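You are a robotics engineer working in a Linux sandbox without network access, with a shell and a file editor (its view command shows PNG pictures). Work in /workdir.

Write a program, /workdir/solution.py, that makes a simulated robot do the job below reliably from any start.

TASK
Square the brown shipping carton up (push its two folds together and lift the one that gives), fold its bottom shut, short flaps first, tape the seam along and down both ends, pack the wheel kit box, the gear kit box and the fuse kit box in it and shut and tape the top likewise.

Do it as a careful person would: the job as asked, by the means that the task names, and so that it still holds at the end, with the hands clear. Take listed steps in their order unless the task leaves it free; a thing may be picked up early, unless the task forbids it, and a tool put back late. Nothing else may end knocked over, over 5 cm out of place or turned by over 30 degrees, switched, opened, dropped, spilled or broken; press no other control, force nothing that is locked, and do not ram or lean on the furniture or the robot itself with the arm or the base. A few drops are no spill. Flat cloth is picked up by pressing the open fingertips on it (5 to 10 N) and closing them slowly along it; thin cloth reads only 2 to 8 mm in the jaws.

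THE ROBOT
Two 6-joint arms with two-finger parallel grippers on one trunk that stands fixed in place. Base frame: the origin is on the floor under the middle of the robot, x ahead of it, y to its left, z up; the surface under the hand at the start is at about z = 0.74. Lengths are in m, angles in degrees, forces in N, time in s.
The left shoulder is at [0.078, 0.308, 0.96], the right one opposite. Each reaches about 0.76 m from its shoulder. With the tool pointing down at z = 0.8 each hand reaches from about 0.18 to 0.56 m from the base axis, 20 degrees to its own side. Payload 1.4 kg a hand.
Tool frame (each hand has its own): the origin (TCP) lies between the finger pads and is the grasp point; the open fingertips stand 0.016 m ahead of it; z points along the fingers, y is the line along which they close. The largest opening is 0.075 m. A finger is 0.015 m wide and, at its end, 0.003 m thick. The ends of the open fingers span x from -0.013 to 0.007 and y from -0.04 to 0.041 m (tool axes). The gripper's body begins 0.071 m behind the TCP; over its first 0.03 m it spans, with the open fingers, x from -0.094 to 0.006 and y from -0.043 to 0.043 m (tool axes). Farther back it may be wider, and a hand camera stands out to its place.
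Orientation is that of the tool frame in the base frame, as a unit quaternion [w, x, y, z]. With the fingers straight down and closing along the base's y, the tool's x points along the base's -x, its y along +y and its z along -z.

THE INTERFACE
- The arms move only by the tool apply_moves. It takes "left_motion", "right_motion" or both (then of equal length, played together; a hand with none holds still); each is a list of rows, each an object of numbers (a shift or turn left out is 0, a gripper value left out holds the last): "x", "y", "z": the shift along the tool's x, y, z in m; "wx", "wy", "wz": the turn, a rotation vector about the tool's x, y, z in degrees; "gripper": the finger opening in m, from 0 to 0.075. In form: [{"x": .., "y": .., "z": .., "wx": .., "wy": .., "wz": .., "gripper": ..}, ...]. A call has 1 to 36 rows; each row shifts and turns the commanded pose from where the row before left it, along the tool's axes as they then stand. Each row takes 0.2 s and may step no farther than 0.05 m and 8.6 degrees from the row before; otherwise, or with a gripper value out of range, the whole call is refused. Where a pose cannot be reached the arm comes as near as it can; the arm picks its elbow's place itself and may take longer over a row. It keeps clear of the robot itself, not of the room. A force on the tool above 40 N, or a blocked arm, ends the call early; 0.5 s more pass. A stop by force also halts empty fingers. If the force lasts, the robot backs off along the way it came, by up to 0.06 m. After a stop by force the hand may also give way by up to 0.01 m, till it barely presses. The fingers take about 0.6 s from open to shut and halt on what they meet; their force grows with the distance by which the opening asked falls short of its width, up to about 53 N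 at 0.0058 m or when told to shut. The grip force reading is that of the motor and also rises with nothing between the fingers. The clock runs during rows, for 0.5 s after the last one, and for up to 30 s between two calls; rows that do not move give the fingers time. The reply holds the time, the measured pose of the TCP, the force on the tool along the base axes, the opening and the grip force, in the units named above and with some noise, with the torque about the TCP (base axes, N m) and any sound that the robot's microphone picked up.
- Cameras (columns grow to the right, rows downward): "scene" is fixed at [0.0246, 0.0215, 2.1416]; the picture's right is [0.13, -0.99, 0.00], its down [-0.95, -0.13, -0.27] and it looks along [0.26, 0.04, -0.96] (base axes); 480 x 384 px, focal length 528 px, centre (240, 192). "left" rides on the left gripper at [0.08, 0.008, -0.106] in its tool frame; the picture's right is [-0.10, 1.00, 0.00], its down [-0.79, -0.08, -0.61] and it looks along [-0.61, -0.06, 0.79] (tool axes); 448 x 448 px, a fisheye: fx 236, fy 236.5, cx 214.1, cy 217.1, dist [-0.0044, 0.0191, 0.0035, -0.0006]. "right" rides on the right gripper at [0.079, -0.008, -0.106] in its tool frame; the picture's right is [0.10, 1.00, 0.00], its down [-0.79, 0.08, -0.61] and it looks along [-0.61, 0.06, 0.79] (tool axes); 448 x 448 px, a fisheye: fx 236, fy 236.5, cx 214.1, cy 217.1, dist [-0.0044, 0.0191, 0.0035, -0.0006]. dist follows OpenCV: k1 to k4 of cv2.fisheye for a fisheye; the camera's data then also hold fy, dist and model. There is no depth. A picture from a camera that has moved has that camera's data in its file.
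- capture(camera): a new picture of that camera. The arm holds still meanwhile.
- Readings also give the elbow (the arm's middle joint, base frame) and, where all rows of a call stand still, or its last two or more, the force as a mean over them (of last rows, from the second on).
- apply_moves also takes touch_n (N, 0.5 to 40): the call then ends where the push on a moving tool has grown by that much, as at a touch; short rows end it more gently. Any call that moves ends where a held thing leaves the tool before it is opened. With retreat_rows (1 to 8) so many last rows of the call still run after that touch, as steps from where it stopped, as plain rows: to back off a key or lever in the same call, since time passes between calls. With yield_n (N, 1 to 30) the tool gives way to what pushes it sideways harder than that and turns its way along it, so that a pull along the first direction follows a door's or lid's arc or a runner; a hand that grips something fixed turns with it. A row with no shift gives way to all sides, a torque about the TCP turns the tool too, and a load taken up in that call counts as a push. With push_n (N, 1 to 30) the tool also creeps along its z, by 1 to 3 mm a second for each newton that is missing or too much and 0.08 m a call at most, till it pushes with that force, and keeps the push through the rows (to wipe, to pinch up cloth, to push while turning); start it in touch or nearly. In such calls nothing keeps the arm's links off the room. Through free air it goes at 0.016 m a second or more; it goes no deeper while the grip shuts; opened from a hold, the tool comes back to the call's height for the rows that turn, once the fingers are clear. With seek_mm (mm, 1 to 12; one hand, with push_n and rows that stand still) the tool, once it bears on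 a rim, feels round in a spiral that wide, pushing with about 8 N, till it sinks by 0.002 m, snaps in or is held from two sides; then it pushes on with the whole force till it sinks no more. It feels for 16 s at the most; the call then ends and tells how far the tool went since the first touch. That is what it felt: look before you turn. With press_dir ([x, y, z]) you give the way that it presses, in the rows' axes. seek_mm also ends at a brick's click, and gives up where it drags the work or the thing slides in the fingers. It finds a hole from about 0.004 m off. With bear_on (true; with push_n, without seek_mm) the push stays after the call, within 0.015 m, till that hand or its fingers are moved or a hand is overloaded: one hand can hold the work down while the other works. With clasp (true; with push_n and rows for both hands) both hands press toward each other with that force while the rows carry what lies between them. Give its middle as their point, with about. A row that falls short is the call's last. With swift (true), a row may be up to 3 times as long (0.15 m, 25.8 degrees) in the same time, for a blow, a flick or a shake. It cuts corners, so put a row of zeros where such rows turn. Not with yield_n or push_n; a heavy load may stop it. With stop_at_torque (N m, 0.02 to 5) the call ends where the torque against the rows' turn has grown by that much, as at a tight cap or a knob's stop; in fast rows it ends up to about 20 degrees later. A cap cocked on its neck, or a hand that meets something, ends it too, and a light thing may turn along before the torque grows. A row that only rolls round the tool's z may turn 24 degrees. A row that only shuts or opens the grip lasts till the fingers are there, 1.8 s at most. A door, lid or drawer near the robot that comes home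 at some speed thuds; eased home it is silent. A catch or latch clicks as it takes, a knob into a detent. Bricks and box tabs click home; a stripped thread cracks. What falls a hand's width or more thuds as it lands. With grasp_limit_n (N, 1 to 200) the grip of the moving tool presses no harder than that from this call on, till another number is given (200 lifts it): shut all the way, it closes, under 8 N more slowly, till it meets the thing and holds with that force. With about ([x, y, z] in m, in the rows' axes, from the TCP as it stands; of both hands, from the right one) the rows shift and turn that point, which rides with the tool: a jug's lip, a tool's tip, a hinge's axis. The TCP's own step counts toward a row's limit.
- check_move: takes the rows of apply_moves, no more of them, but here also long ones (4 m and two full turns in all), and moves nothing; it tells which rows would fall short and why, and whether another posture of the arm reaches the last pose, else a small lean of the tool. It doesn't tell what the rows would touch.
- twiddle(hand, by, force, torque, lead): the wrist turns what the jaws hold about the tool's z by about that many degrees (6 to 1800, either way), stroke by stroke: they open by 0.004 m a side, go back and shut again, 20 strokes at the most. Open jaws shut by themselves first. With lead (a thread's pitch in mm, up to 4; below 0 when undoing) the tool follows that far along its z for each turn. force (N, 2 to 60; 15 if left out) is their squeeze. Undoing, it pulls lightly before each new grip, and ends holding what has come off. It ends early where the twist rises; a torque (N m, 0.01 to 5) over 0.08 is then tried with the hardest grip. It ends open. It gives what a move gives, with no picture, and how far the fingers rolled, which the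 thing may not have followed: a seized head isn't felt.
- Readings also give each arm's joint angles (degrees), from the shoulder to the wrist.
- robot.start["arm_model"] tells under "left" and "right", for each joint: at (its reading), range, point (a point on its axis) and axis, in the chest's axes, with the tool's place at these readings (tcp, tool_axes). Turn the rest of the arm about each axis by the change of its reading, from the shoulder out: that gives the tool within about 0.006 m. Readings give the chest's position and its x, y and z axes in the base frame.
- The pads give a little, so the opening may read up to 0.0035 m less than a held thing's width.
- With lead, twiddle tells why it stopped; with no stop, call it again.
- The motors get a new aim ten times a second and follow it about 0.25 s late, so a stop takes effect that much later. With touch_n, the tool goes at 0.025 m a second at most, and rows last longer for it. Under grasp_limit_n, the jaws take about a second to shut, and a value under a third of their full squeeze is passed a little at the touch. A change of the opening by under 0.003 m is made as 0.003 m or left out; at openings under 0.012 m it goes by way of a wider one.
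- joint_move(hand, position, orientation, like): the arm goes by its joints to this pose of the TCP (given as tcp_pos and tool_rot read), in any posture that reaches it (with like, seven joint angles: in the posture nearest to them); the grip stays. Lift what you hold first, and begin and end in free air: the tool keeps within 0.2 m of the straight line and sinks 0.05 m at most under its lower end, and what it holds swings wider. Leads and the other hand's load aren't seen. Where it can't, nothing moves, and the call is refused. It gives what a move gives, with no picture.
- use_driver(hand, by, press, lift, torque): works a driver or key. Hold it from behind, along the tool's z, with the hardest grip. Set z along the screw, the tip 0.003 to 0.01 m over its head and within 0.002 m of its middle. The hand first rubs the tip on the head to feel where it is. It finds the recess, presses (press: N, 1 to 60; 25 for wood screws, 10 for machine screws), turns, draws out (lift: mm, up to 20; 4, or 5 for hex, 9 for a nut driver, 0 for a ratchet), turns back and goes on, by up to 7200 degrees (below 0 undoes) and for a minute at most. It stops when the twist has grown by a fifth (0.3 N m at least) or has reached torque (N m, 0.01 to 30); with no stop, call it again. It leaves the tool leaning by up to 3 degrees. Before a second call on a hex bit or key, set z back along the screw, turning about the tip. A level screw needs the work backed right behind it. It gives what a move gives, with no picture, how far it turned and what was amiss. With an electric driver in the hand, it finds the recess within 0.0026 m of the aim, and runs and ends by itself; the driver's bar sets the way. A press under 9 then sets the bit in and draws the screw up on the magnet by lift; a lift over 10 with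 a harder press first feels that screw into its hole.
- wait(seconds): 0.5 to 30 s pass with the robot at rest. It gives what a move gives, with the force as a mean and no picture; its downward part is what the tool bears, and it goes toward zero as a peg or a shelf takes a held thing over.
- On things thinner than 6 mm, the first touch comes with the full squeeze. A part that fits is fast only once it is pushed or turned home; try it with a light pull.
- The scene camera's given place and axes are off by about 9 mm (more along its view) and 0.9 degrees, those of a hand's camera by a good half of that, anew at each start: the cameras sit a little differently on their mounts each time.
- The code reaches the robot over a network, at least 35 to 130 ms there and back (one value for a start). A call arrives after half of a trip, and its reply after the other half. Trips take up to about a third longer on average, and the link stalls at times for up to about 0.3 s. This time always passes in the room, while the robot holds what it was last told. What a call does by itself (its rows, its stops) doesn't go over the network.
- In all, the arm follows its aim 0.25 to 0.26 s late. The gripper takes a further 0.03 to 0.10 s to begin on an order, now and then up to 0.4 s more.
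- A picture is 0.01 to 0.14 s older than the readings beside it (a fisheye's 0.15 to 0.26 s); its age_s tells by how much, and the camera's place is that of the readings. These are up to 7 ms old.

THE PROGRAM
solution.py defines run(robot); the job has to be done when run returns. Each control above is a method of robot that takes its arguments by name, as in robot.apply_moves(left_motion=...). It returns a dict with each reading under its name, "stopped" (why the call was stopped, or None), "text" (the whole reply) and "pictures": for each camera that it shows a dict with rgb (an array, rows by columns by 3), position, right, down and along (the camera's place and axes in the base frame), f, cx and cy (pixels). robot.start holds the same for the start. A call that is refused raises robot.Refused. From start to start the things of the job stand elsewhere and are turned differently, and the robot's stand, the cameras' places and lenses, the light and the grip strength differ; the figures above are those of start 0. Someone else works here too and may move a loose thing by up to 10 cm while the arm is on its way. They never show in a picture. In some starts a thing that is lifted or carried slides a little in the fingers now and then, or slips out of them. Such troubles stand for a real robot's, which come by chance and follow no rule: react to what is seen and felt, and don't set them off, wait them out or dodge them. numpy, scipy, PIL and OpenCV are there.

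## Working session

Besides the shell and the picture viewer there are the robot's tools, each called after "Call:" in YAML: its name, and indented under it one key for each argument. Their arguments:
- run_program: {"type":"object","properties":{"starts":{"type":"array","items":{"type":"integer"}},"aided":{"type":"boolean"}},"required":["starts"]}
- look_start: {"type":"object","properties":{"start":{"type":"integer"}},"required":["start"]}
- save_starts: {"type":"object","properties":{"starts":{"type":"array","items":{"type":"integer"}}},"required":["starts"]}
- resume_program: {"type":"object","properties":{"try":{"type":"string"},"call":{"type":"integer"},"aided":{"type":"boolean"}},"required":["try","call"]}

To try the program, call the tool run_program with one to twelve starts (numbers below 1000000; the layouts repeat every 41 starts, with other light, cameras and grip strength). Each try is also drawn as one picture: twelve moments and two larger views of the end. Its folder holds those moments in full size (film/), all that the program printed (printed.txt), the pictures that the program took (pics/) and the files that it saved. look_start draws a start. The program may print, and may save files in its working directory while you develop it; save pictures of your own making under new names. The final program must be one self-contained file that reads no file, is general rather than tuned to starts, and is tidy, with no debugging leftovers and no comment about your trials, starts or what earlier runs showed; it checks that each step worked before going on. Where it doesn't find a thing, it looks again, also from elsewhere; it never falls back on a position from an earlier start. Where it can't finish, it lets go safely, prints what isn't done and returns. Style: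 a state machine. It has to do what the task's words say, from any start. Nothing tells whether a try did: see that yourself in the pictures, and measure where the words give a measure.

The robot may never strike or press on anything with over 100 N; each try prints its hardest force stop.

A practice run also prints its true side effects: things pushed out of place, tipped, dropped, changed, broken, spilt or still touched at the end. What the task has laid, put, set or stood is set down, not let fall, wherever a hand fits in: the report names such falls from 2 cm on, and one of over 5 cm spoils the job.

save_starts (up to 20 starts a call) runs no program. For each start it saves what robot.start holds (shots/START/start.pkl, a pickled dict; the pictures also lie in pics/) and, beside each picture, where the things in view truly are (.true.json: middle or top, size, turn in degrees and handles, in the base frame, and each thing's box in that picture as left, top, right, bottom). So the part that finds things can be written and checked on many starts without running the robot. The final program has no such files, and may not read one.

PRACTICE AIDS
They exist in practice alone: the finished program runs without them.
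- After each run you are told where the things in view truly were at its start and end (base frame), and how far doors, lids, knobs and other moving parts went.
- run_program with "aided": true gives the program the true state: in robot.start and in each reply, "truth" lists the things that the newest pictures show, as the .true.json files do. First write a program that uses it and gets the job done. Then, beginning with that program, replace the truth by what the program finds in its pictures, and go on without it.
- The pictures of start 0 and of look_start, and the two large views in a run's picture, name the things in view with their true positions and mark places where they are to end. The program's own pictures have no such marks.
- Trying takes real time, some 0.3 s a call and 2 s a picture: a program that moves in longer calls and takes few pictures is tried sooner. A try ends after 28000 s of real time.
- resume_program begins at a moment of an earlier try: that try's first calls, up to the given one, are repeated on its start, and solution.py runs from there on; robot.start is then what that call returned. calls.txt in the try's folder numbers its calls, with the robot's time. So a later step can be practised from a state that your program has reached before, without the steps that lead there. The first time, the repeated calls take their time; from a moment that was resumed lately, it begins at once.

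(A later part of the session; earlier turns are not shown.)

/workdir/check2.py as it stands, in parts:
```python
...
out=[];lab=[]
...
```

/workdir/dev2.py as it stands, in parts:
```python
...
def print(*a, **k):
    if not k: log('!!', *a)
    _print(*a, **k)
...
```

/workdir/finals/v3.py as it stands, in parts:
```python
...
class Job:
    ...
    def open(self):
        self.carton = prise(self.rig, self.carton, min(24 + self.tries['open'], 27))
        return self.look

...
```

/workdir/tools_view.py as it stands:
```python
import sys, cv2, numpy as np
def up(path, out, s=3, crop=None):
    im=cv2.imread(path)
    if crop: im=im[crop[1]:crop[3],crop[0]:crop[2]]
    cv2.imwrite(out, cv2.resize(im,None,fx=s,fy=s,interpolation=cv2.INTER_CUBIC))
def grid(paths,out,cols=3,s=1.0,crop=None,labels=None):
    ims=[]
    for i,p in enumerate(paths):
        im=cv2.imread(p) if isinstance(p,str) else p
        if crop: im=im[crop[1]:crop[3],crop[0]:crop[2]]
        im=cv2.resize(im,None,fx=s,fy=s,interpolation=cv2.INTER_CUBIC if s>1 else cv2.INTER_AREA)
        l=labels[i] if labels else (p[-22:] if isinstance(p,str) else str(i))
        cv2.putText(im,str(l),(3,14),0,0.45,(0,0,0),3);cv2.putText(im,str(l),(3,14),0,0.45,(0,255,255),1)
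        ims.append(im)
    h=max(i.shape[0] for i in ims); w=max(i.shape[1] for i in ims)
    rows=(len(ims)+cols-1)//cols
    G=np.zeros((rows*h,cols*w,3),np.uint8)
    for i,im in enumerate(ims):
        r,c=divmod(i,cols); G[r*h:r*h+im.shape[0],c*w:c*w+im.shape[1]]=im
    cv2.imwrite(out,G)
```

View /workdir/v/a.png

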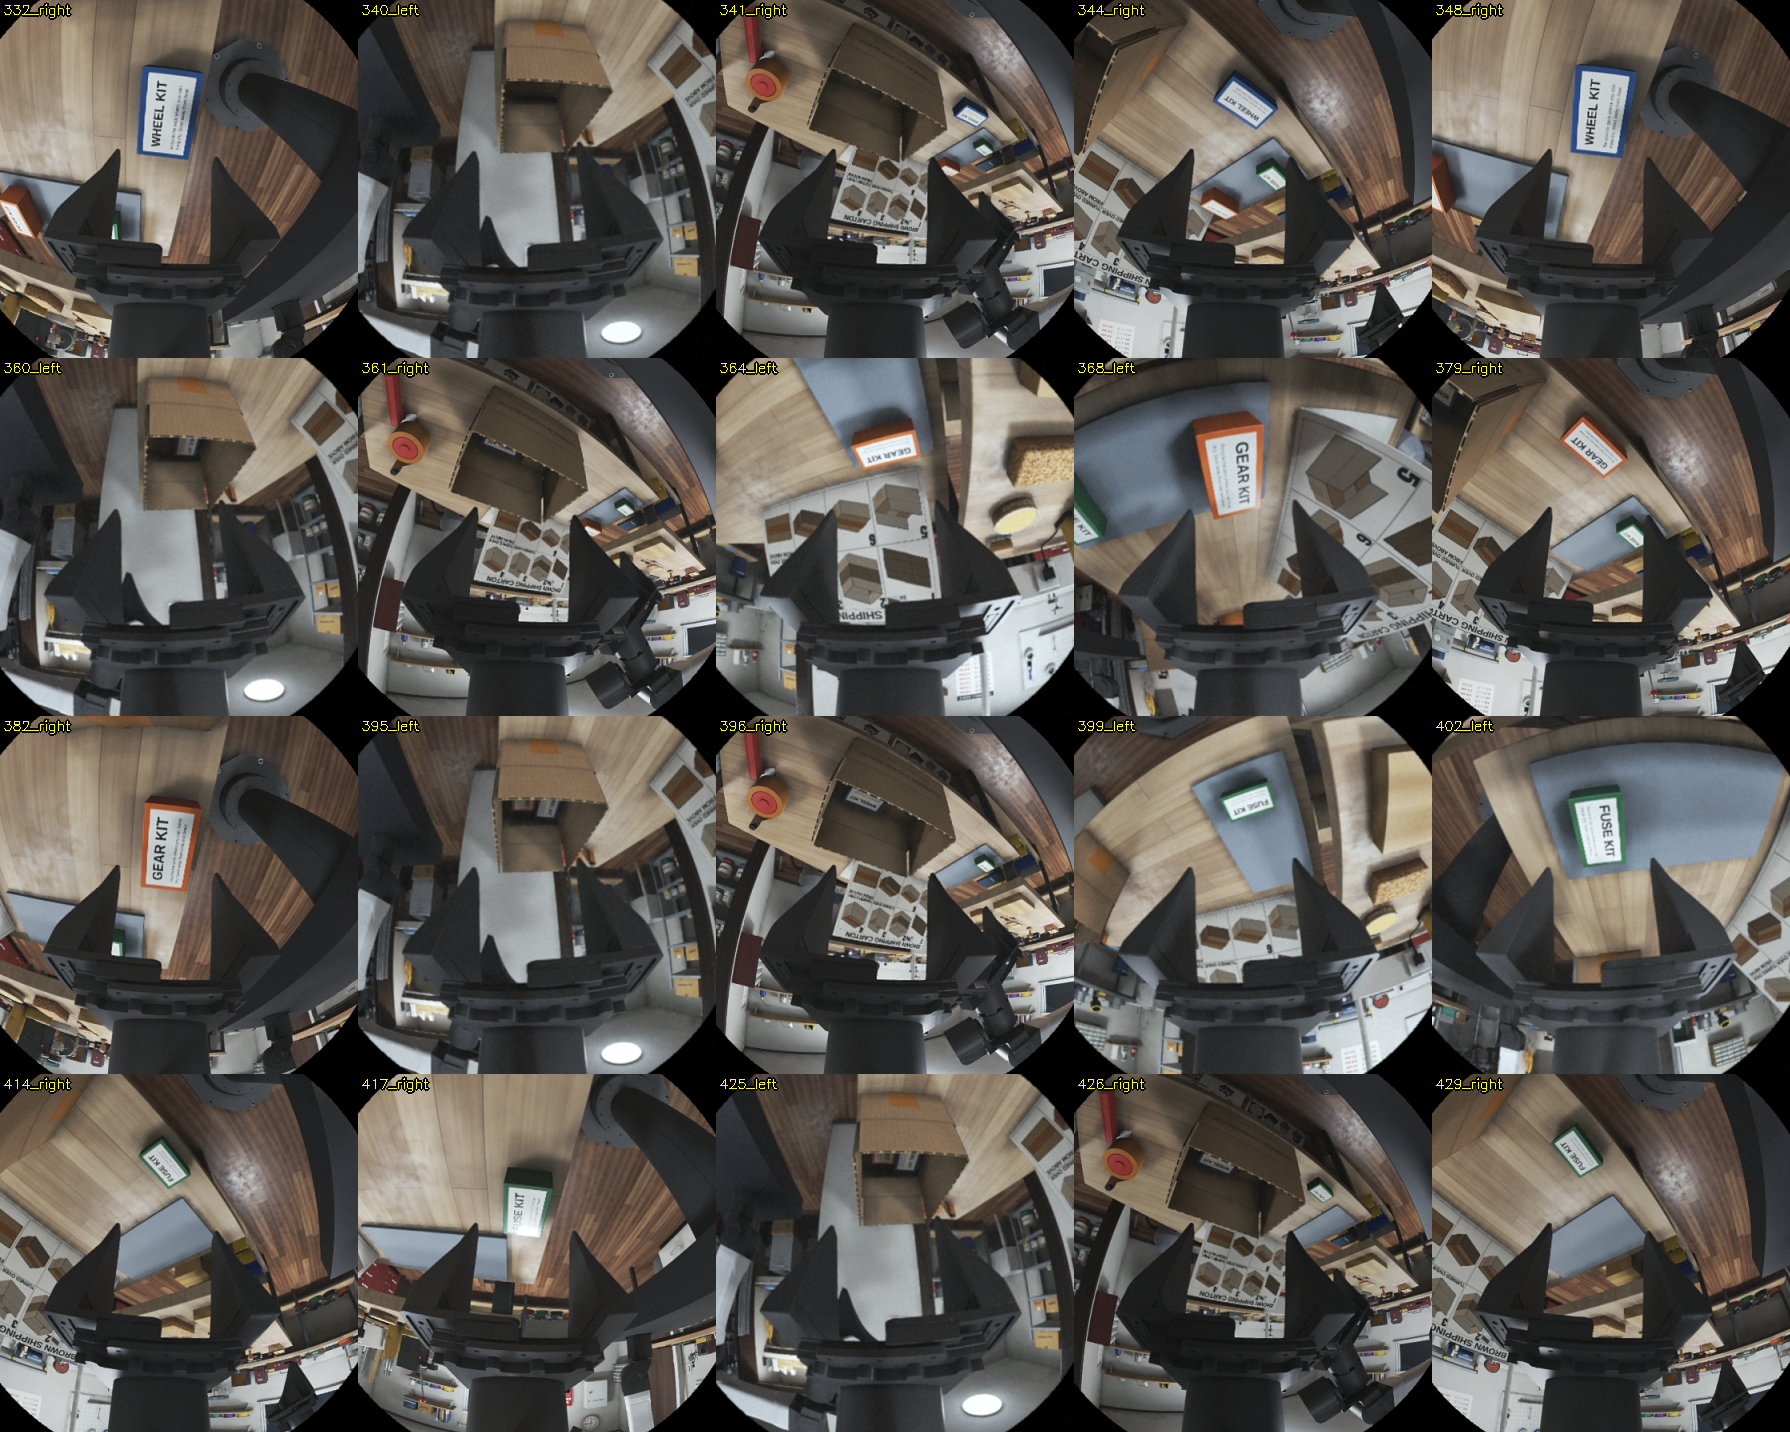

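```bash
cd /workdir && python3 -c "
import glob
d='runs/081_start177'
P=[p.split('/')[-1][:-4] for p in sorted(glob.glob(d+'/pics/*.png'),key=lambda p:int(p.split('/')[-1].split('_')[0])) if not p.split('/')[-1].startswith('000')]
L=[l.split() for l in open(d+'/calls.txt')]
k=0; t0=0; out=[]
for l in L:
    t=float(l[1]); n=int(l[0])
    if l[-1]=='capture': s=P[k]; k+=1
    else: s='%.1f'%(t-t0)+('J' if l[-1]=='joint_move' else '')
    t0=t
    if 265<=n<=432: out.append('%d:%s'%(n,s))
print(' '.join(out))
"; cat src/b_rig.py; cat check2.py
```

```text
265:1.2 266:3.0 267:4.2 268:310_left 269:311_right 270:5.9 271:3.4 272:314_left 273:3.2 274:2.3 275:317_left 276:2.7 277:2.0 278:3.8 279:0.8 280:1.7 281:1.9 282:1.2 283:1.6 284:3.3 285:4.2 286:329_right 287:2.6 288:2.2 289:332_right 290:2.6 291:1.8 292:2.7 293:1.6 294:0.8J 295:0.8J 296:5.4 297:340_left 298:341_right 299:8.4 300:3.6 301:344_right 302:2.7 303:2.2 304:348_right 305:2.6 306:2.0 307:5.2 308:2.0 309:1.8 310:1.4 311:1.6 312:1.0 313:1.2 314:1.8 315:5.5 316:360_left 317:361_right 318:5.6 319:3.4 320:364_left 321:3.1 322:2.3 323:368_left 324:2.6 325:1.9 326:4.8 327:0.8 328:1.6 329:1.0 330:1.2 331:1.6 332:3.6 333:4.2 334:379_right 335:2.6 336:2.2 337:382_right 338:2.6 339:2.4 340:4.7 341:2.0 342:1.8 343:1.4 344:1.6 345:1.0 346:1.2 347:1.8 348:5.4 349:395_left 350:396_right 351:5.6 352:3.5 353:399_left 354:3.2 355:2.2 356:402_left 357:2.7 358:2.4 359:2.8 360:0.9 361:1.6 362:1.9 363:1.2 364:1.6 365:3.2 366:4.4 367:414_right 368:2.4 369:2.2 370:417_right 371:2.7 372:2.2 373:2.9 374:1.8 375:0.8J 376:0.8J 377:5.5 378:425_left 379:426_right 380:8.8 381:4.2 382:429_right 383:4.1 384:4.4 385:433_left 386:2.6 387:2.2 388:436_left 389:2.6 390:2.4 391:1.5 392:0.8 393:1.6 394:1.8 395:1.2 396:1.6 397:3.2 398:4.4 399:447_right 400:2.5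 401:2.2 402:450_right 403:2.8 404:2.3 405:4.7 406:2.0 407:1.8 408:1.4 409:1.6 410:1.0 411:1.2 412:1.8 413:5.7 414:463_left 415:464_right 416:7.8 417:1.8 418:4.4 419:4.3 420:1.8 421:3.4 422:471_left 423:472_right 424:6.6 425:1.8 426:1.5 427:1.2 428:1.1 429:1.0 430:1.0 431:1.2 432:1.4


def read_pose(reading, hand):
    w, x, y, z = reading[hand + '_tool_rot']
    return Pose(reading[hand + '_tcp_pos'], Rotation.from_quat([x, y, z, w]).as_matrix())


def picture_pose(picture):
    axes = np.column_stack([picture['right'], picture['down'], picture['along']])
    return Pose(picture['position'], Rotation.from_matrix(axes).as_matrix())


Order = collections.namedtuple('Order', 'sent aim drag goal')


class Arm:
    """Turns goals for the true tool into orders, which lead it by the joints' errors, friction and give."""

    def __init__(self, hand, start):
        self.hand, self.errors, self.opening = hand, np.zeros(12), 0.075
        self.mount = read_pose(start, hand).inverse() @ picture_pose(start['pictures'][hand])
        self.order = None
        self.stand(read_pose(start, hand))

    def stand(self, sent):
        q = inverse(self.hand, sent)[0]
        self.order = Order(sent, q, np.zeros(6), forward(self.hand, q + self.errors[:6]))

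    def joints(self, read):
        """The joint angles behind a reading of the tool, but for the errors of their zeros."""
        q = inverse(self.hand, read)[0]
        return q + bending(self.hand, q, self.order.goal.wrench)[1] - PLAY * self.order.drag

    def orders(self, goals):
        out = [self.order]
        for goal in goals:
            q, margin = inverse(self.hand, goal)
            if margin < -5:
                raise Trouble('the %s hand cannot reach %s' % (self.hand, np.round(goal.p, 2)))
            aim = q - self.errors[:6] - sum(bending(self.hand, q, goal.wrench))
            drag = np.clip(out[-1].drag + (aim - out[-1].aim) / 0.25, -1, 1)
            sent = forward(self.hand, np.clip(aim + (FRICTION + PLAY) * drag - SAG, *JOINT_RANGE.T))
            out.append(Order(sent, aim, drag, goal))
        return out


def steps(a, b, step, turn):
    return max(np.linalg.norm(b.p - a.p) / step, np.linalg.norm(rotvec(a.R.T @ b.R)) / turn)


class Rig:
    """The robot: both arms, their grippers and their cameras."""

    def __init__(self, robot):
        self.robot, self.reading, self.heard, self.held = robot, robot.start, [], None
        self.arms, self.adrift = {hand: Arm(hand, robot.start) for hand in HANDS}, set()

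    def goal(self, hand):
        return self.arms[hand].order.goal

    def pose(self, hand):
        arm = self.arms[hand]
        return forward(hand, arm.joints(read_pose(self.reading, hand)) + arm.errors[:6])

    def width(self, hand):
        return self.reading[hand + '_grip_width']

    def empty(self):
        """Whether the fingers have lost what they held."""
        hand, thing, _ = self.held
        return self.width(hand) < thing.width - 0.008

    def cut(self):
        """Whether the last thing heard of the tape was the blade going through it."""
        return self.heard[-1:] == ['snap']

    def call(self, control, **arguments):
        """A stop leaves both arms' commands where the arms are; one that falls short a little may go on."""
        try:
            self.reading = getattr(self.robot, control)(**arguments)
        except self.robot.Refused as refusal:
            raise Trouble(refusal) from None
        self.heard += re.findall(r'\b(rip|snap)\b', self.reading['text'])
        shortfalls = re.findall(r'short by ([\d.]+) m and ([\d.]+) degrees', self.reading['text'])
        if shortfalls or self.reading['stopped']:
            self.adrift = set(HANDS)
        if self.reading['stopped']:
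            for hand, arm in self.arms.items():
                arm.stand(read_pose(self.reading, hand))
            raise Trouble(self.reading['stopped'])
        if any(float(way) > 0.015 or float(turn) > 6 for way, turn in shortfalls):
            raise Trouble('an arm fell short')

    def path(self, keys, step, turn, arc):
        here = {hand: self.goal(hand) for key in keys for hand in key}
        path = {hand: [] for hand in here}
        for key in keys:
            there = {**here, **key}
            rows = max(max(steps(here[h], there[h], step, turn),
                           np.linalg.norm(there[h].wrench[:3] - here[h].wrench[:3]) / 2, 1) for h in here)
            ends = {h: (inverse(h, here[h])[0], inverse(h, there[h])[0]) for h in here}
            if arc:
                rows = max(rows, *(np.abs(b - a).max() / turn for a, b in ends.values()))
            for t in np.linspace(0, 1, math.ceil(rows) + 1)[1:]:
                for hand, (a, b) in ends.items():
                    pose = here[hand].toward(there[hand], t)
                    on = forward(hand, a + t * (b - a)) if arc and t < 1 else pose
                    path[hand].append(Pose(on.p, on.R, pose.wrench))
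            here = there
        return path

    def move(self, *keys, step=0.025, turn=6.0, arc=False, grip=None, rest=0, **options):
        """Go through the keys ({hand: goal}), straight or (arc) by the joints, and stand for `rest` rows."""
        path = self.path(keys, step, turn, arc)
        plans = {hand: self.arms[hand].orders(goals + goals[-1:] * rest) for hand, goals in path.items()}
        for hand, opening in (grip or {}).items():
            self.arms[hand].opening = opening
        rows = []
        for before, after in itertools.pairwise(zip(*plans.values())):
            parts = math.ceil(max(1, *(steps(a.sent, b.sent, 0.048, 8.3) for a, b in zip(before, after))))
            rows += [[b._replace(sent=a.sent.toward(b.sent, k / parts)) for a, b in zip(before, after)]
                     for k in range(1, parts + 1)]
        size = math.ceil(len(rows) / math.ceil(len(rows) / 36))
        for first in range(0, len(rows), size):
            self.send(dict(zip(plans, zip(*rows[first:first + size]))), options)

    def send(self, orders, options):
        motion = {}
        for hand, column in orders.items():
            arm, rows = self.arms[hand], []
            for order in column:
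                step, arm.order = arm.order.sent.inverse() @ order.sent, order
                numbers = map(float, (*step.p, *rotvec(step.R), arm.opening))
                rows.append(dict(zip(('x', 'y', 'z', 'wx', 'wy', 'wz', 'gripper'), numbers)))
            motion[hand + '_motion'] = rows
        self.call('apply_moves', **motion, **options)

    def regain(self):
        """In free air: send the arms whose commands are in doubt to absolute poses, where the robot finds a way."""
        for hand in sorted(self.adrift):
            sent = self.arms[hand].order.sent
            x, y, z, w = Rotation.from_matrix(sent.R).as_quat().tolist()
            with contextlib.suppress(Trouble):
                self.call('joint_move', hand=hand, position=sent.p.tolist(), orientation=[w, x, y, z])
                self.adrift.remove(hand)

    def grip(self, hand, opening, limit=200):
        self.arms[hand].opening = opening
        self.call('apply_moves', **{hand + '_motion': [{'gripper': opening}]}, grasp_limit_n=limit)
        return self.width(hand)

    def wait(self, seconds):
        self.call('wait', seconds=seconds)

    def view(self, hand):
        arm, picture = self.arms[hand], self.robot.capture(camera=hand)['pictures'][hand]
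        view = View(picture, hand, arm.joints(picture_pose(picture) @ arm.mount.inverse()))
        view.pose = camera_pose(hand, view.q, arm.mount, arm.errors)
        return view
"""check2.py RUN: the look pictures just before the top is folded"""
import sys,glob,cv2,numpy as np
from tools_view import grid
out=[];lab=[]
for d in sorted(glob.glob('runs/%s*'%sys.argv[1])):
    P=[p for p in sorted(glob.glob(d+'/pics/*.png'),key=lambda p:int(p.split('/')[-1].split('_')[0])) if not p.split('/')[-1].startswith('000')]
    C=[l.split()[-1] for l in open(d+'/calls.txt')]; idx=[i for i,c in enumerate(C) if c=='capture']
    W=[i for i,c in enumerate(C) if c=='wait']; g=int(np.argmax(np.diff(W))); first=W[g+1]
    k=max(j for j,i in enumerate(idx) if i<first)
    ims=[cv2.imread(p)[30:200,125:315][::-1,::-1] for p in P[k-1:k+1]]
    ims=[(255*(im/255.)**0.65).astype(np.uint8) for im in ims]
    out.append(np.hstack(ims)); lab.append('%s #%d'%(d.split('start')[1],idx[k]))
grid(out,'v/b.png',3,s=1.35,labels=lab)
```

```bash
cd /workdir && python3 -c "
from tools_view import grid
import cv2,numpy as np
d='runs/081_start177/pics/'
n='360_left 395_left 425_left 463_left 471_left 361_right 396_right 426_right 464_right 472_right'.split()
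ims=[(255*(cv2.imread(d+x+'.png')[40:200,130:310][::-1,::-1]/255.)**0.55).astype(np.uint8) for x in n]
grid(ims,'v/a.png',5,s=2.1,labels=n)
"; ls runs/081_start177/film
```

```text
00_0s.png
01_63s.png
02_106s.png
03_156s.png
04_234s.png
05_334s.png
06_467s.png
07_651s.png
08_899s.png
09_1052s.png
10_1234s.png
11_1439s.png
```

View /workdir/v/a.png

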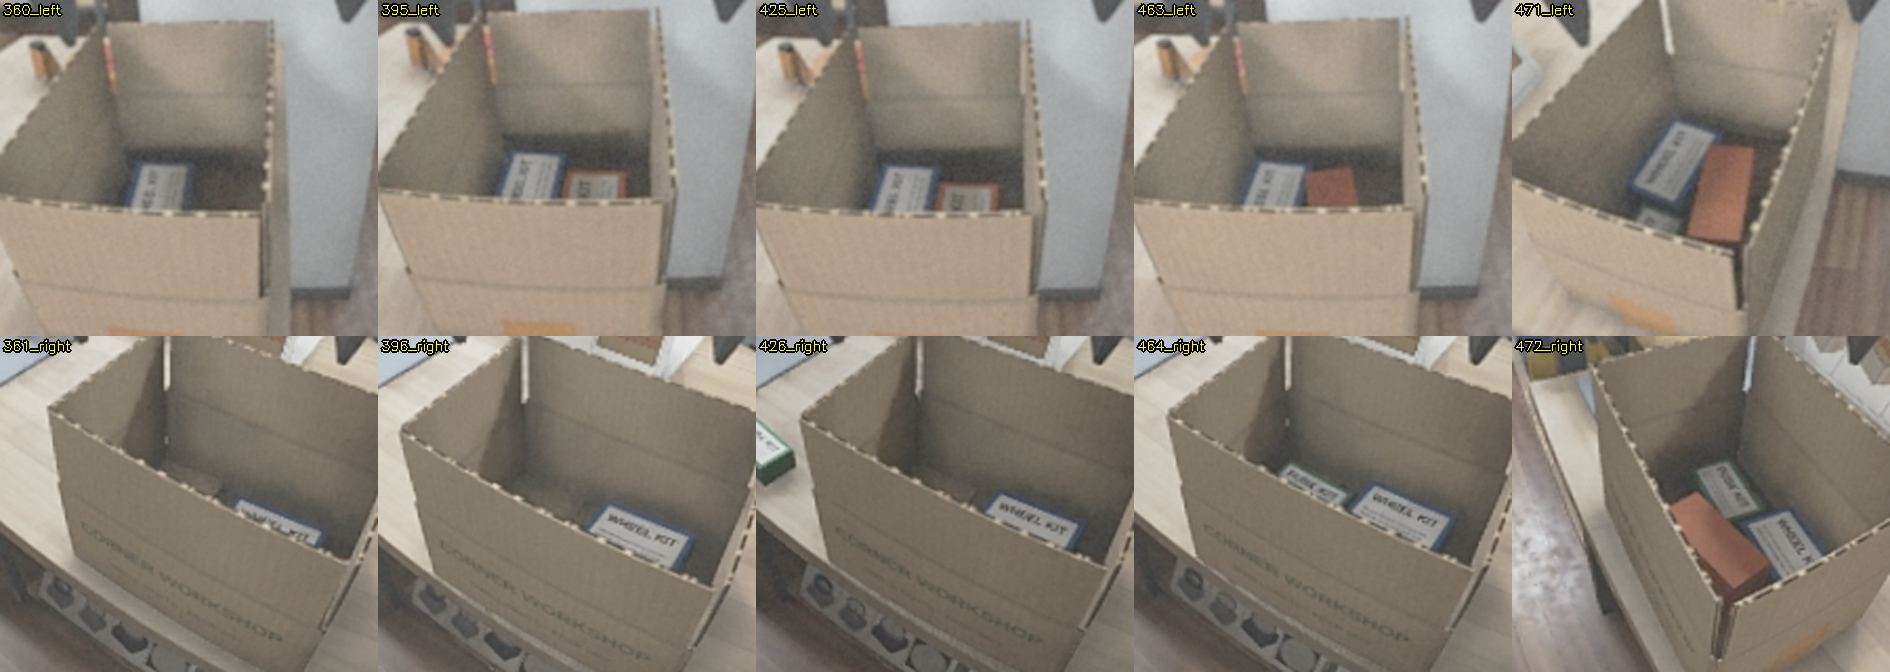

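View /workdir/runs/081_start177/film.png

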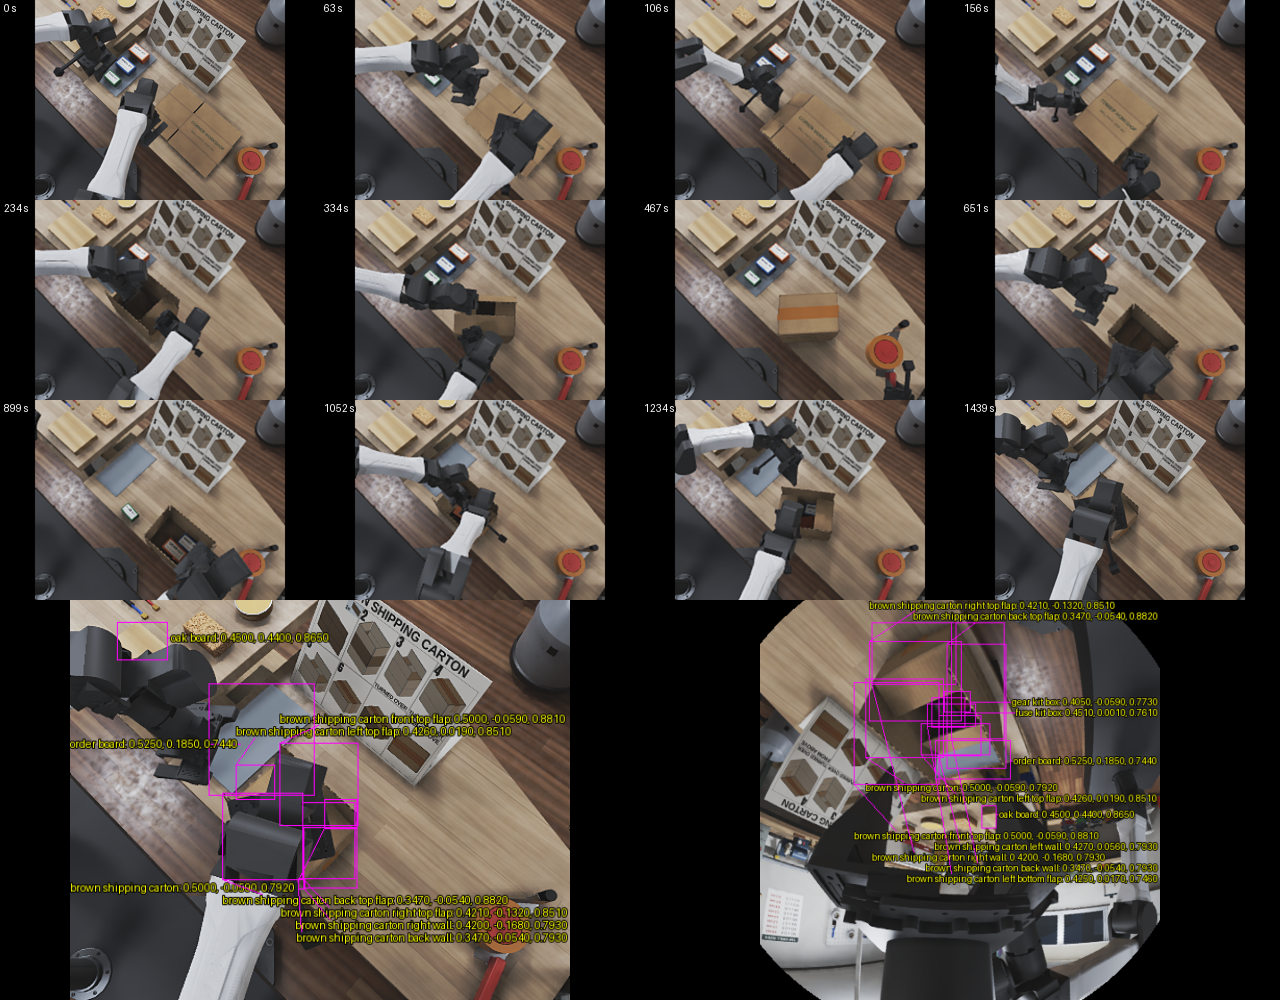

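```bash
cd /workdir && cat > exp/p1.py <<'EOF'
import numpy as np
from scipy.spatial.transform import Rotation
def run(robot):
    def show(tag):
        T={}
        for cam in ('scene','right'):
            r=robot.capture(camera=cam); T.update({t['name'].replace('brown shipping carton','c'):t for t in r.get('truth') or []})
        s=' | '.join('%s %s y%.0f t%.0f'%(k[:6],np.round(np.array(t['centre'])*1000).astype(int).tolist(),t.get('yaw',0),t.get('tilt',0)) for k,t in T.items() if 'kit' in k or (tag=='start' and (k=='c' or 'wall' in k)))
        print(tag,np.round(np.array(r['right_tcp_pos'])*1000).astype(int).tolist(),r['right_grip_width'],s)
        return r
    r=show('start')
    w,x,y,z=r['right_tool_rot']; up=Rotation.from_quat([x,y,z,w]).as_matrix().T@[0,0,1]
    robot.apply_moves(right_motion=[{'gripper':0.051}],grasp_limit_n=200); show('open')
    for k in range(5):
        robot.apply_moves(right_motion=[dict(zip('xyz',map(float,up*0.012)))]*(1 if k<3 else 3)); show('up%d'%k)
EOF
cp exp/p1.py solution.py
```

```text
(no output)
```

Call:
resume_program:
  try: "081_start177"
  call: 409
  aided: true

```text
start 177: the program crashed; ended at 951 s after 2 calls; force stops 0; side effects: order fuses is still touched; order gears is still touched; picture: runs/082_start177/film.png
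truly, at the start (base frame, m): brown shipping carton middle [0.521, -0.167, 0.742], turned -91.0 degrees; wheel kit box middle [0.525, 0.185, 0.765], turned -90.0 degrees; brown shipping carton inside top [0.476, -0.166, 0.818], turned -91.0 degrees; gear kit box middle [0.617, 0.185, 0.768], turned -90.0 degrees; fuse kit box middle [0.437, 0.185, 0.762], turned -90.0 degrees; brown shipping carton left bottom flap middle [0.437, -0.13, 0.748], turned to 0.0 degrees (shut 90.0, open 0.0); brown shipping carton front bottom flap middle [0.432, -0.165, 0.742], turned to 0.0 degrees (shut 90.0, open 0.0); order board middle [0.525, 0.185, 0.744], turned -90.0 degrees; oak board middle [0.45, 0.44, 0.865], turned -90.0 degrees; brown shipping carton back bottom flap middle [0.43, -0.315, 0.751], turned to 0.0 degrees (shut 90.0, open 0.0); brown shipping carton left wall middle [0.521, -0.132, 0.748], turned to 2.0 degrees (shut 90.0, open 0.0); sanding block middle [0.61, 0.4, 0.865], turned -90.0 degrees; brown shipping carton back wall middle [0.519, -0.317, 0.751], turned to 178.0 degrees (shut 90.0, open 0.0); brown shipping carton left top flap middle [0.606, -0.133, 0.748], turned to 0.0 degrees (shut 90.0, open 0.0); brown shipping carton front top flap middle [0.61, -0.168, 0.742], turned to 0.0 degrees (shut 90.0, open 0.0); brown shipping carton back top flap middle [0.608, -0.318, 0.751], turned to 0.0 degrees (shut 90.0, open 0.0)
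truly, at the end (base frame, m): brown shipping carton middle [0.485, -0.247, 0.792], turned -89.0 degrees; wheel kit box middle [0.451, -0.285, 0.764], turned -93.0 degrees; brown shipping carton inside top [0.408, -0.249, 0.748], turned -89.0 degrees; gear kit box middle [0.383, -0.257, 0.78], turned -81.0 degrees; fuse kit box middle [0.437, -0.195, 0.765], turned -86.0 degrees; brown shipping carton front bottom flap middle [0.447, -0.248, 0.742], turned to 90.3 degrees (shut 90.0, open 0.0); brown shipping carton left bottom flap middle [0.408, -0.178, 0.746], turned to 90.0 degrees (shut 90.0, open 0.0); brown shipping carton back bottom flap middle [0.37, -0.256, 0.742], turned to 90.3 degrees (shut 90.0, open 0.0); brown shipping carton left wall middle [0.406, -0.14, 0.792], turned to 87.4 degrees (shut 90.0, open 0.0); brown shipping carton right bottom flap middle [0.409, -0.326, 0.746], turned to 90.0 degrees (shut 90.0, open 0.0); brown shipping carton back wall middle [0.332, -0.257, 0.792], turned to 92.6 degrees (shut 90.0, open 0.0); brown shipping carton front top flap middle [0.485, -0.247, 0.881], turned to 0.1 degrees (shut 90.0, open 0.0); brown shipping carton left top flap middle [0.406, -0.14, 0.877], turned to 0.0 degrees (shut 90.0, open 0.0); brown shipping carton right wall middle [0.411, -0.364, 0.792], turned to 87.4 degrees (shut 90.0, open 0.0); brown shipping carton back top flap middle [0.331, -0.257, 0.881], turned to -1.3 degrees (shut 90.0, open 0.0); brown shipping carton right top flap middle [0.411, -0.364, 0.877], turned to -0.0 degrees (shut 90.0, open 0.0)
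truly, parts that move: brown shipping carton left bottom flap turns from 90 (shut) to 0 (open) degrees: 0 at the start, 0 to 162.7 on the way, 90 at the end; brown shipping carton front bottom flap turns from 90 (shut) to 0 (open) degrees: 0 at the start, 0 to 90.5 on the way, 90.3 at the end; brown shipping carton back bottom flap turns from 90 (shut) to 0 (open) degrees: 0 at the start, 0 to 90.8 on the way, 90.3 at the end; brown shipping carton left wall turns from 90 (shut) to 0 (open) degrees: 2 at the start, 2 to 135 on the way, 87.4 at the end; brown shipping carton back wall turns from 90 (shut) to 0 (open) degrees: 178 at the start, 45 to 178 on the way, 92.6 at the end; brown shipping carton left top flap turns from 90 (shut) to 0 (open) degrees: 0 at the start, 0 to 0 on the way, 0 at the end; brown shipping carton front top flap turns from 90 (shut) to 0 (open) degrees: 0 at the start, -1.1 to 3.3 on the way, 0.1 at the end; brown shipping carton back top flap turns from 90 (shut) to 0 (open) degrees: 0 at the start, -2.1 to 2.3 on the way, -1.3 at the end
Traceback (most recent call last):
  File "solution.py", line 11, in run
    r=show('start')
  File "solution.py", line 9, in show
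    print(tag,np.round(np.array(r['right_tcp_pos'])*1000).astype(int).tolist(),r['right_grip_width'],s)
                                ~^^^^^^^^^^^^^^^^^
KeyError: 'right_tcp_pos'
```

```bash
cd /workdir && cat > exp/p1.py <<'EOF'
import numpy as np
from scipy.spatial.transform import Rotation
def run(robot):
    def show(tag,r):
        T={}
        for cam in ('scene','right'):
            c=robot.capture(camera=cam); T.update({t['name'].replace('brown shipping carton','c'):t for t in c.get('truth') or []})
        s=' | '.join('%s %s y%.0f t%.0f'%(k[:6],np.round(np.array(t['centre'])*1000).astype(int).tolist(),t.get('yaw',0),t.get('tilt',0)) for k,t in T.items() if 'kit' in k or (tag=='start' and (k=='c' or 'wall' in k)))
        print(tag,np.round(np.array(r['right_tcp_pos'])*1000).astype(int).tolist(),r['right_grip_width'],r['right_force'],s)
    r=robot.start; show('start',r)
    w,x,y,z=r['right_tool_rot']; up=Rotation.from_quat([x,y,z,w]).as_matrix().T@[0,0,1]
    for k in range(7):
        r=robot.apply_moves(right_motion=[dict(zip('xyz',map(float,-up*0.009)))]); show('down%d'%k,r)
EOF
cp exp/p1.py solution.py
```

```text
(no output)
```

Call:
resume_program:
  try: "081_start177"
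  call: 407
  aided: true

```text
start 177: the program ran to its end; ended at 955 s after 23 calls; force stops 0; side effects: order fuses is still touched; picture: runs/083_start177/film.png
truly, at the start (base frame, m): brown shipping carton middle [0.521, -0.167, 0.742], turned -91.0 degrees; wheel kit box middle [0.525, 0.185, 0.765], turned -90.0 degrees; brown shipping carton inside top [0.476, -0.166, 0.818], turned -91.0 degrees; gear kit box middle [0.617, 0.185, 0.768], turned -90.0 degrees; fuse kit box middle [0.437, 0.185, 0.762], turned -90.0 degrees; brown shipping carton left bottom flap middle [0.437, -0.13, 0.748], turned to 0.0 degrees (shut 90.0, open 0.0); brown shipping carton front bottom flap middle [0.432, -0.165, 0.742], turned to 0.0 degrees (shut 90.0, open 0.0); order board middle [0.525, 0.185, 0.744], turned -90.0 degrees; oak board middle [0.45, 0.44, 0.865], turned -90.0 degrees; brown shipping carton back bottom flap middle [0.43, -0.315, 0.751], turned to 0.0 degrees (shut 90.0, open 0.0); brown shipping carton left wall middle [0.521, -0.132, 0.748], turned to 2.0 degrees (shut 90.0, open 0.0); sanding block middle [0.61, 0.4, 0.865], turned -90.0 degrees; brown shipping carton back wall middle [0.519, -0.317, 0.751], turned to 178.0 degrees (shut 90.0, open 0.0); brown shipping carton left top flap middle [0.606, -0.133, 0.748], turned to 0.0 degrees (shut 90.0, open 0.0); brown shipping carton front top flap middle [0.61, -0.168, 0.742], turned to 0.0 degrees (shut 90.0, open 0.0); brown shipping carton back top flap middle [0.608, -0.318, 0.751], turned to 0.0 degrees (shut 90.0, open 0.0)
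truly, at the end (base frame, m): brown shipping carton middle [0.485, -0.247, 0.792], turned -89.0 degrees; wheel kit box middle [0.443, -0.285, 0.764], turned -91.0 degrees; brown shipping carton inside top [0.408, -0.249, 0.748], turned -89.0 degrees; gear kit box middle [0.385, -0.255, 0.767], turned -90.0 degrees; fuse kit box middle [0.448, -0.189, 0.766], turned -85.0 degrees; brown shipping carton front bottom flap middle [0.447, -0.248, 0.742], turned to 90.3 degrees (shut 90.0, open 0.0); brown shipping carton left bottom flap middle [0.408, -0.178, 0.746], turned to 90.0 degrees (shut 90.0, open 0.0); brown shipping carton left wall middle [0.406, -0.14, 0.792], turned to 87.4 degrees (shut 90.0, open 0.0); brown shipping carton back bottom flap middle [0.37, -0.256, 0.742], turned to 90.3 degrees (shut 90.0, open 0.0); brown shipping carton front top flap middle [0.485, -0.247, 0.881], turned to 0.1 degrees (shut 90.0, open 0.0); brown shipping carton right bottom flap middle [0.409, -0.326, 0.746], turned to 90.0 degrees (shut 90.0, open 0.0); brown shipping carton back wall middle [0.332, -0.257, 0.792], turned to 92.6 degrees (shut 90.0, open 0.0); brown shipping carton left top flap middle [0.406, -0.14, 0.877], turned to 0.0 degrees (shut 90.0, open 0.0); brown shipping carton right wall middle [0.411, -0.364, 0.792], turned to 87.4 degrees (shut 90.0, open 0.0); brown shipping carton back top flap middle [0.331, -0.257, 0.881], turned to -1.3 degrees (shut 90.0, open 0.0); brown shipping carton right top flap middle [0.411, -0.364, 0.877], turned to -0.0 degrees (shut 90.0, open 0.0)
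truly, parts that move: brown shipping carton left bottom flap turns from 90 (shut) to 0 (open) degrees: 0 at the start, 0 to 162.7 on the way, 90 at the end; brown shipping carton front bottom flap turns from 90 (shut) to 0 (open) degrees: 0 at the start, 0 to 90.5 on the way, 90.3 at the end; brown shipping carton back bottom flap turns from 90 (shut) to 0 (open) degrees: 0 at the start, 0 to 90.8 on the way, 90.3 at the end; brown shipping carton left wall turns from 90 (shut) to 0 (open) degrees: 2 at the start, 2 to 135 on the way, 87.4 at the end; brown shipping carton back wall turns from 90 (shut) to 0 (open) degrees: 178 at the start, 45 to 178 on the way, 92.6 at the end; brown shipping carton left top flap turns from 90 (shut) to 0 (open) degrees: 0 at the start, 0 to 0 on the way, 0 at the end; brown shipping carton front top flap turns from 90 (shut) to 0 (open) degrees: 0 at the start, -1.1 to 3.3 on the way, 0.1 at the end; brown shipping carton back top flap turns from 90 (shut) to 0 (open) degrees: 0 at the start, -2.1 to 2.3 on the way, -1.3 at the end
start [433, -220, 828] 0.0445 [0.2, 2.1, 1.0] c [485, -247, 792] y-89 t90 | wheel  [443, -285, 764] y-91 t4 | gear k [385, -255, 767] y-90 t0 | fuse k [433, -191, 816] y-85 t10 | c left [406, -140, 792] y0 t0 | c back [332, -257, 792] y0 t0 | c righ [411, -364, 792] y0 t0
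down0 [435, -220, 820] 0.0445 [0.2, 1.0, 2.7] wheel  [443, -285, 764] y-91 t4 | gear k [385, -255, 767] y-90 t0 | fuse k [434, -191, 808] y-86 t10
down1 [436, -220, 811] 0.0445 [-0.2, 0.7, 2.4] wheel  [443, -285, 764] y-91 t4 | gear k [385, -255, 767] y-90 t0 | fuse k [434, -191, 798] y-86 t10
down2 [437, -220, 803] 0.0445 [0.8, 0.3, 1.8] wheel  [443, -285, 764] y-91 t4 | gear k [385, -255, 767] y-90 t0 | fuse k [436, -191, 790] y-86 t10
down3 [440, -219, 795] 0.0445 [0.4, 1.2, 3.0] wheel  [443, -285, 764] y-91 t4 | gear k [385, -255, 767] y-90 t0 | fuse k [438, -191, 782] y-86 t11
down4 [442, -218, 788] 0.0445 [1.1, 1.2, 2.5] wheel  [443, -285, 764] y-91 t4 | gear k [385, -255, 767] y-90 t0 | fuse k [441, -190, 775] y-85 t11
down5 [446, -218, 781] 0.0445 [1.3, 1.2, 4.5] wheel  [443, -285, 764] y-91 t4 | gear k [385, -255, 767] y-90 t0 | fuse k [446, -189, 769] y-85 t12
down6 [449, -218, 777] 0.0445 [1.1, 0.3, 7.9] wheel  [443, -285, 764] y-91 t4 | gear k [385, -255, 767] y-90 t0 | fuse k [448, -189, 766] y-85 t13
```

```bash
cd /workdir && cp finals/v3.py solution.py && for d in runs/06[3-9]* runs/07[0-5]* runs/078*; do [ -f $d/log.txt ] && grep -h "inside" $d/log.txt | awk -v d=${d#runs/} '{a[NR]=$0} END{if(NR){s=d; for(i=1;i<=NR;i++){gsub(/  inside |[{}\x27]/,"",a[i]); if(a[i]!=p) s=s" || "a[i]; p=a[i]} print s}}'; done | cut -c1-260
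```

```text
(no output)
```

```bash
cd /workdir && cat geo3.py | head -120; cat dry2.py | head -90
```

```text
"""clearance model on src/"""
def hand_pts(w):
    P=[]
    for s in (-1,1):
        P+=[(-0.003,s*(w/2+0.0015),0.012,0.003),(0.003,s*(w/2+0.012),-0.03,0.004),(-0.04,s*(w/2+0.012),-0.03,0.004),(-0.07,s*(w/2+0.015),-0.055,0.004),(0.003,s*(w/2+0.026),-0.068,0.004)]
        P+=[(x,s*0.043,z,0.004) for x in (-0.09,-0.044,0.002) for z in (-0.075,-0.098)]
    P+=[(-0.044,0,-0.125,0.032),(-0.044,0,-0.167,0.042),(0.08,0,-0.112,0.02),(0.03,0,-0.112,0.01)]
    return np.array(P)
def arm_pts(h,q,w=0.02):
    H=hand_pts(w); J,AX,G=links(h,q); out=SIDE[h]*AX[4]; E=J[2]-0.06*(rot(Z,-SIDE[h]*q[0])@rot(Y,q[1]+q[2]))[:,0]
    A=[np.r_[J[3],0.04],np.r_[J[4]+0.045*out,0.034],np.r_[J[4]+0.075*out,0.036],np.r_[J[2],0.04]]+[np.r_[E+(J[3]-E)*t,0.033] for t in (0,0.2,0.4,0.6,0.8)]+[np.r_[J[1]+(J[2]-J[1])*t,0.04] for t in (0,0.33,0.66)]
    return np.vstack([np.c_[G.at(H[:,:3]),H[:,3]],A])
def boxd(P,c,half,R=np.eye(3)):
    d=np.abs((P[:,:3]-c)@R)-half
    return np.linalg.norm(np.maximum(d,0),axis=1)+np.minimum(d.max(1),0)-P[:,3]
def B(x0,x1,y0,y1,z0,z1): return (np.array([x0+x1,y0+y1,z0+z1])/2,np.array([x1-x0,y1-y0,z1-z0])/2,np.eye(3))
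def room(W,kits=True):
    x,y=W; Rl=rot(Z,3.4)@rot(Y,20)
    r=dict(table=B(x-0.2,x+0.5,y-0.875,y+0.1,0.6,0.74),kits=B(x-0.115,x+0.12,y-0.05,y+0.05,0.7,0.79),bench=B(x-0.2,x+0.5,y+0.14,y+0.8,0.6,0.85),board=B(x-0.14,x+0.12,y+0.155,y+0.36,0.6,0.88),heatgun=B(x+0.17,x+0.35,y+0.33,y+0.5,0.6,1.15),
      leaflet=(np.array([x+0.178,y-0.157,0.74])+Rl@np.array([0.02,0,0.14]),np.array([0.02,0.21,0.142]),Rl),wall=B(x-0.36,x+0.15,y-1.2,y-0.885,0,2),switch=B(x-0.1,x+0.02,y-1.2,y-0.865,1.08,1.27),slab=B(-0.3,0.16,-0.45,0.45,0.85,0.91),mast=B(-0.05,0.05,-0.05,0.05,0.9,1.6))
    if not kits: del r['kits']
    return r
def clear(P,obs):
    d={k:boxd(P[:-3] if k=='slab' else P,*v).min() for k,v in obs.items()}; k=min(d,key=d.get); return d[k],k
def apart(A,B): return (np.linalg.norm(A[:,None,:3]-B[None,:,:3],axis=2)-A[:,None,3]-B[None,:,3]).min()
"""kinematic dry run of the job over layouts: reach and clearance per skill"""
import sys, pickle, glob, inspect, starts
for _f in sorted(glob.glob('src/?_*.py')): exec(compile(open(_f).read(),_f,'exec'))
exec(open('geo3.py').read().replace('0.043,z,0.004','0.040,z,0.003'))
SK=('drag','slide','prise','square','tumble','shift','crease','overfold','hold_shut','move_gun','take_gun','tape','hand_over','stow','look','find','survey','pack','inspect')
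class Stub:
    def __init__(s,n): s.start=pickle.load(open('shots/%d/start.pkl'%n,'rb'))
def where():
    f=sys._getframe(2)
    while f:
        if f.f_code.co_name in SK:
            name='%s:%d'%(f.f_code.co_name,f.f_lineno)
            if f.f_code.co_name=='look': return name+'<'+where.last
            where.last=f.f_code.co_name; return name
        f=f.f_back
def gun_pts(P):
    L=[(x,-0.017,0,0.016) for x in (-0.14,-0.11,-0.08,-0.05)]+[(0.036+0.04*cos(a),0.009+0.04*sin(a),z,0.015) for a in range(0,360,45) for z in (-0.012,0.012)]+[(0.14,-0.0505,z,0.012) for z in (-0.015,0.015)]+[(0.12,-0.025,z,0.01) for z in (-0.018,0.018)]
    L=np.array(L); return np.c_[P.at(L[:,:3]),L[:,3]]
def panel_d(P,panels):
    out=[]
    for q in panels:
        a,b=q[1]-q[0],q[3]-q[0]; R=np.column_stack([unit(a),unit(b),unit(np.cross(a,b))])
        out.append(boxd(P,q.mean(0),np.array([np.linalg.norm(a)/2,np.linalg.norm(b)/2,0.0015]),R).min())
    return min(out)
def note(kind,v,extra=''):
    k=(note.at,kind)
    if k not in OUT or v<OUT[k][0]: OUT[k]=(v,extra+'/t%d'%JOB.carton.turns)
def orders(self,goals):
    out=[self.order]; note.at=where()
    for g in goals:
        q,m=inverse(self.hand,g); lim=np.minimum(q-JOINT_RANGE[:,0],JOINT_RANGE[:,1]-q)
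        note('reach '+self.hand[0],m,'J%d'%(lim.argmin()+1) if lim.min()<=m+1e-9 else 'len'); out.append(Order(g,q,np.zeros(6),g))
    return out
def send(self,orders,options):
    note.at=where(); S=self.secs=getattr(self,'secs',0)+0.6+0.2*len(next(iter(orders.values())))
    free=sys._getframe(1).f_locals['arc'] or note.at.startswith(('stow','hand_over'))
    C=JOB.carton.pose.at(JOB.carton.panels())+0.004*Z
    for row in zip(*orders.values()):
        for h,o in zip(orders,row): self.arms[h].order=o
        P={h:arm_pts(h,inverse(h,a.order.goal)[0],a.opening if a.opening else HELD.get(h,0))+[0,0,0.004,0] for h,a in self.arms.items()}
        G=None
        if HELD.get('gun') is not None: G=gun_pts(self.goal('right')@HELD['gun'].inverse())+[0,0,0.004,0]
        for h in orders:
            obs=dict(OBS); 
            if JOB.packed==3 or note.at.startswith(('hand_over','pack')): obs.pop('kits')
            d,k=clear(np.delete(P[h],[0,11],0),obs); note('room '+h[0],1000*d,k)
            if free: note('free '+h[0],1000*panel_d(P[h],C))
            if note.at.startswith('overfold'): note('carton long '+h[0],1000*panel_d(P[h],C[[1,3,5,7,9,11]]))
            if note.at.startswith('crease'):
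                L=sys._getframe(2).f_locals; e,w=JOB.carton.upper(L['side']); skip=[w,4+4*e+w] if h==L['hand'] else [(w+2)%4]
                note('carton flaps %s%s'%(h[0],L['side'][:2].astype(int)),*min((1000*panel_d(P[h],C[k:k+1]),'p%d'%k) for k in range(12) if k not in skip))
            if G is None: note('gun '+h[0],1000*apart(P[h],gun_pts(JOB.gun.pose)+[0,0,0.004,0])) if 'gun' not in note.at and not note.at.startswith('tape') else 0
        if G is not None:
            obs=dict(OBS); obs.pop('table')
            if JOB.packed==3: obs.pop('kits')
            d,k=clear(np.vstack([G,G[:3]]),obs); note('gunroom',1000*d,k); note('gunleft',1000*apart(G,P['left']))
            if free: note('guncarton',1000*panel_d(G,C))
        if note.at.startswith(('shift','tumble','look')): note('cartonroom',*(lambda d,k:(1000*d,k))(*clear(np.c_[C.reshape(-1,3),np.zeros(48)],{k:v for k,v in OBS.items() if k!='table' and (k!='kits' or JOB.packed<3)})))
        note('arms',1000*apart(P['left'],P['right']))
        S={h:(lambda g,q:arm_pts(h,q-sum(bending(h,q,g.wrench)),a.opening))(a.order.goal,inverse(h,a.order.goal)[0]) for h,a in self.arms.items()}
        note('cmd',1000*apart(S['left'],S['right']))
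def grip(self,hand,opening,limit=200):
    self.arms[hand].opening=opening; f=sys._getframe(1)
    if f.f_code.co_name=='take' and not opening:
        HELD[hand]=f.f_locals['thing'].width
        if isinstance(f.f_locals['thing'],Gun): HELD['gun']=f.f_locals['grasp']
    elif opening: HELD.pop('gun',None); HELD.pop(hand,None)
    return HELD.get(hand,opening)
grasp_seen=lambda rig:rig.held[2]; Arm.orders=orders; Rig.send=send; Rig.grip=grip; Rig.wait=lambda s,t:setattr(s,'secs',s.secs+t); Rig.view=lambda s,h:None
Thing.refined=Carton.refined=Thing.checked=Kit.checked=lambda s,*a,**k:s.but(fit=1)
Rig.pose=lambda s,h:s.goal(h); Rig.width=lambda s,h:HELD.get(h,0); Carton.bare_spots=lambda s,v:0; _tape=tape
class Heard(list):
    def __contains__(s,k): return True
def tape(rig,c): rig.heard=Heard(); _tape(rig,c)
def survey(self):
    for pair in zip(*SURVEY.values()): self.rig.move({hand: forward(hand, np.array(q, float)) for hand, q in zip(HANDS, pair)}, **TRAVEL)
    self.mat=np.r_[W,0]; return self.look
Job.survey=survey
LIM={'free':22,'cartonroom':10,'reach':2,'room':8,'carton':4,'gun':8,'gunroom':10,'gunleft':30,'guncarton':10,'arms':15,'cmd':40}
def one(n):
    global OUT,JOB,OBS,HELD,W
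    T=starts.things(n); W=T['wheel kit box']['centre'][:2]; OBS=room(W); OUT={}; HELD={}; JOB=Job(Stub(n))
    c=T['brown shipping carton back wall']; u=rot(Z,-90)@c['axis']; rnd=np.random.default_rng(n)
    JOB.carton=JOB.carton.moved((np.array(c['centre'])+0.075*u)*[1,1,0],azimuth(u)-90)
    g=T.get('red tape gun',dict(centre=[W[0]+rnd.uniform(0,0.08),W[1]-rnd.uniform(0.69,0.74),0],yaw=rnd.uniform(-5,25))); JOB.gun=JOB.gun.moved(np.array(g['centre'])*[1,1,0],g['yaw'])
    JOB.kits=[k.moved(np.array(T[k.name]['centre'])*[1,1,0],-90) for k in JOB.kits]
    state=JOB.survey; k=0
    try:
        while state and k<300: state=state(); k+=1
        if k==300: OUT[('loop','reach')]=(-99,'')
```

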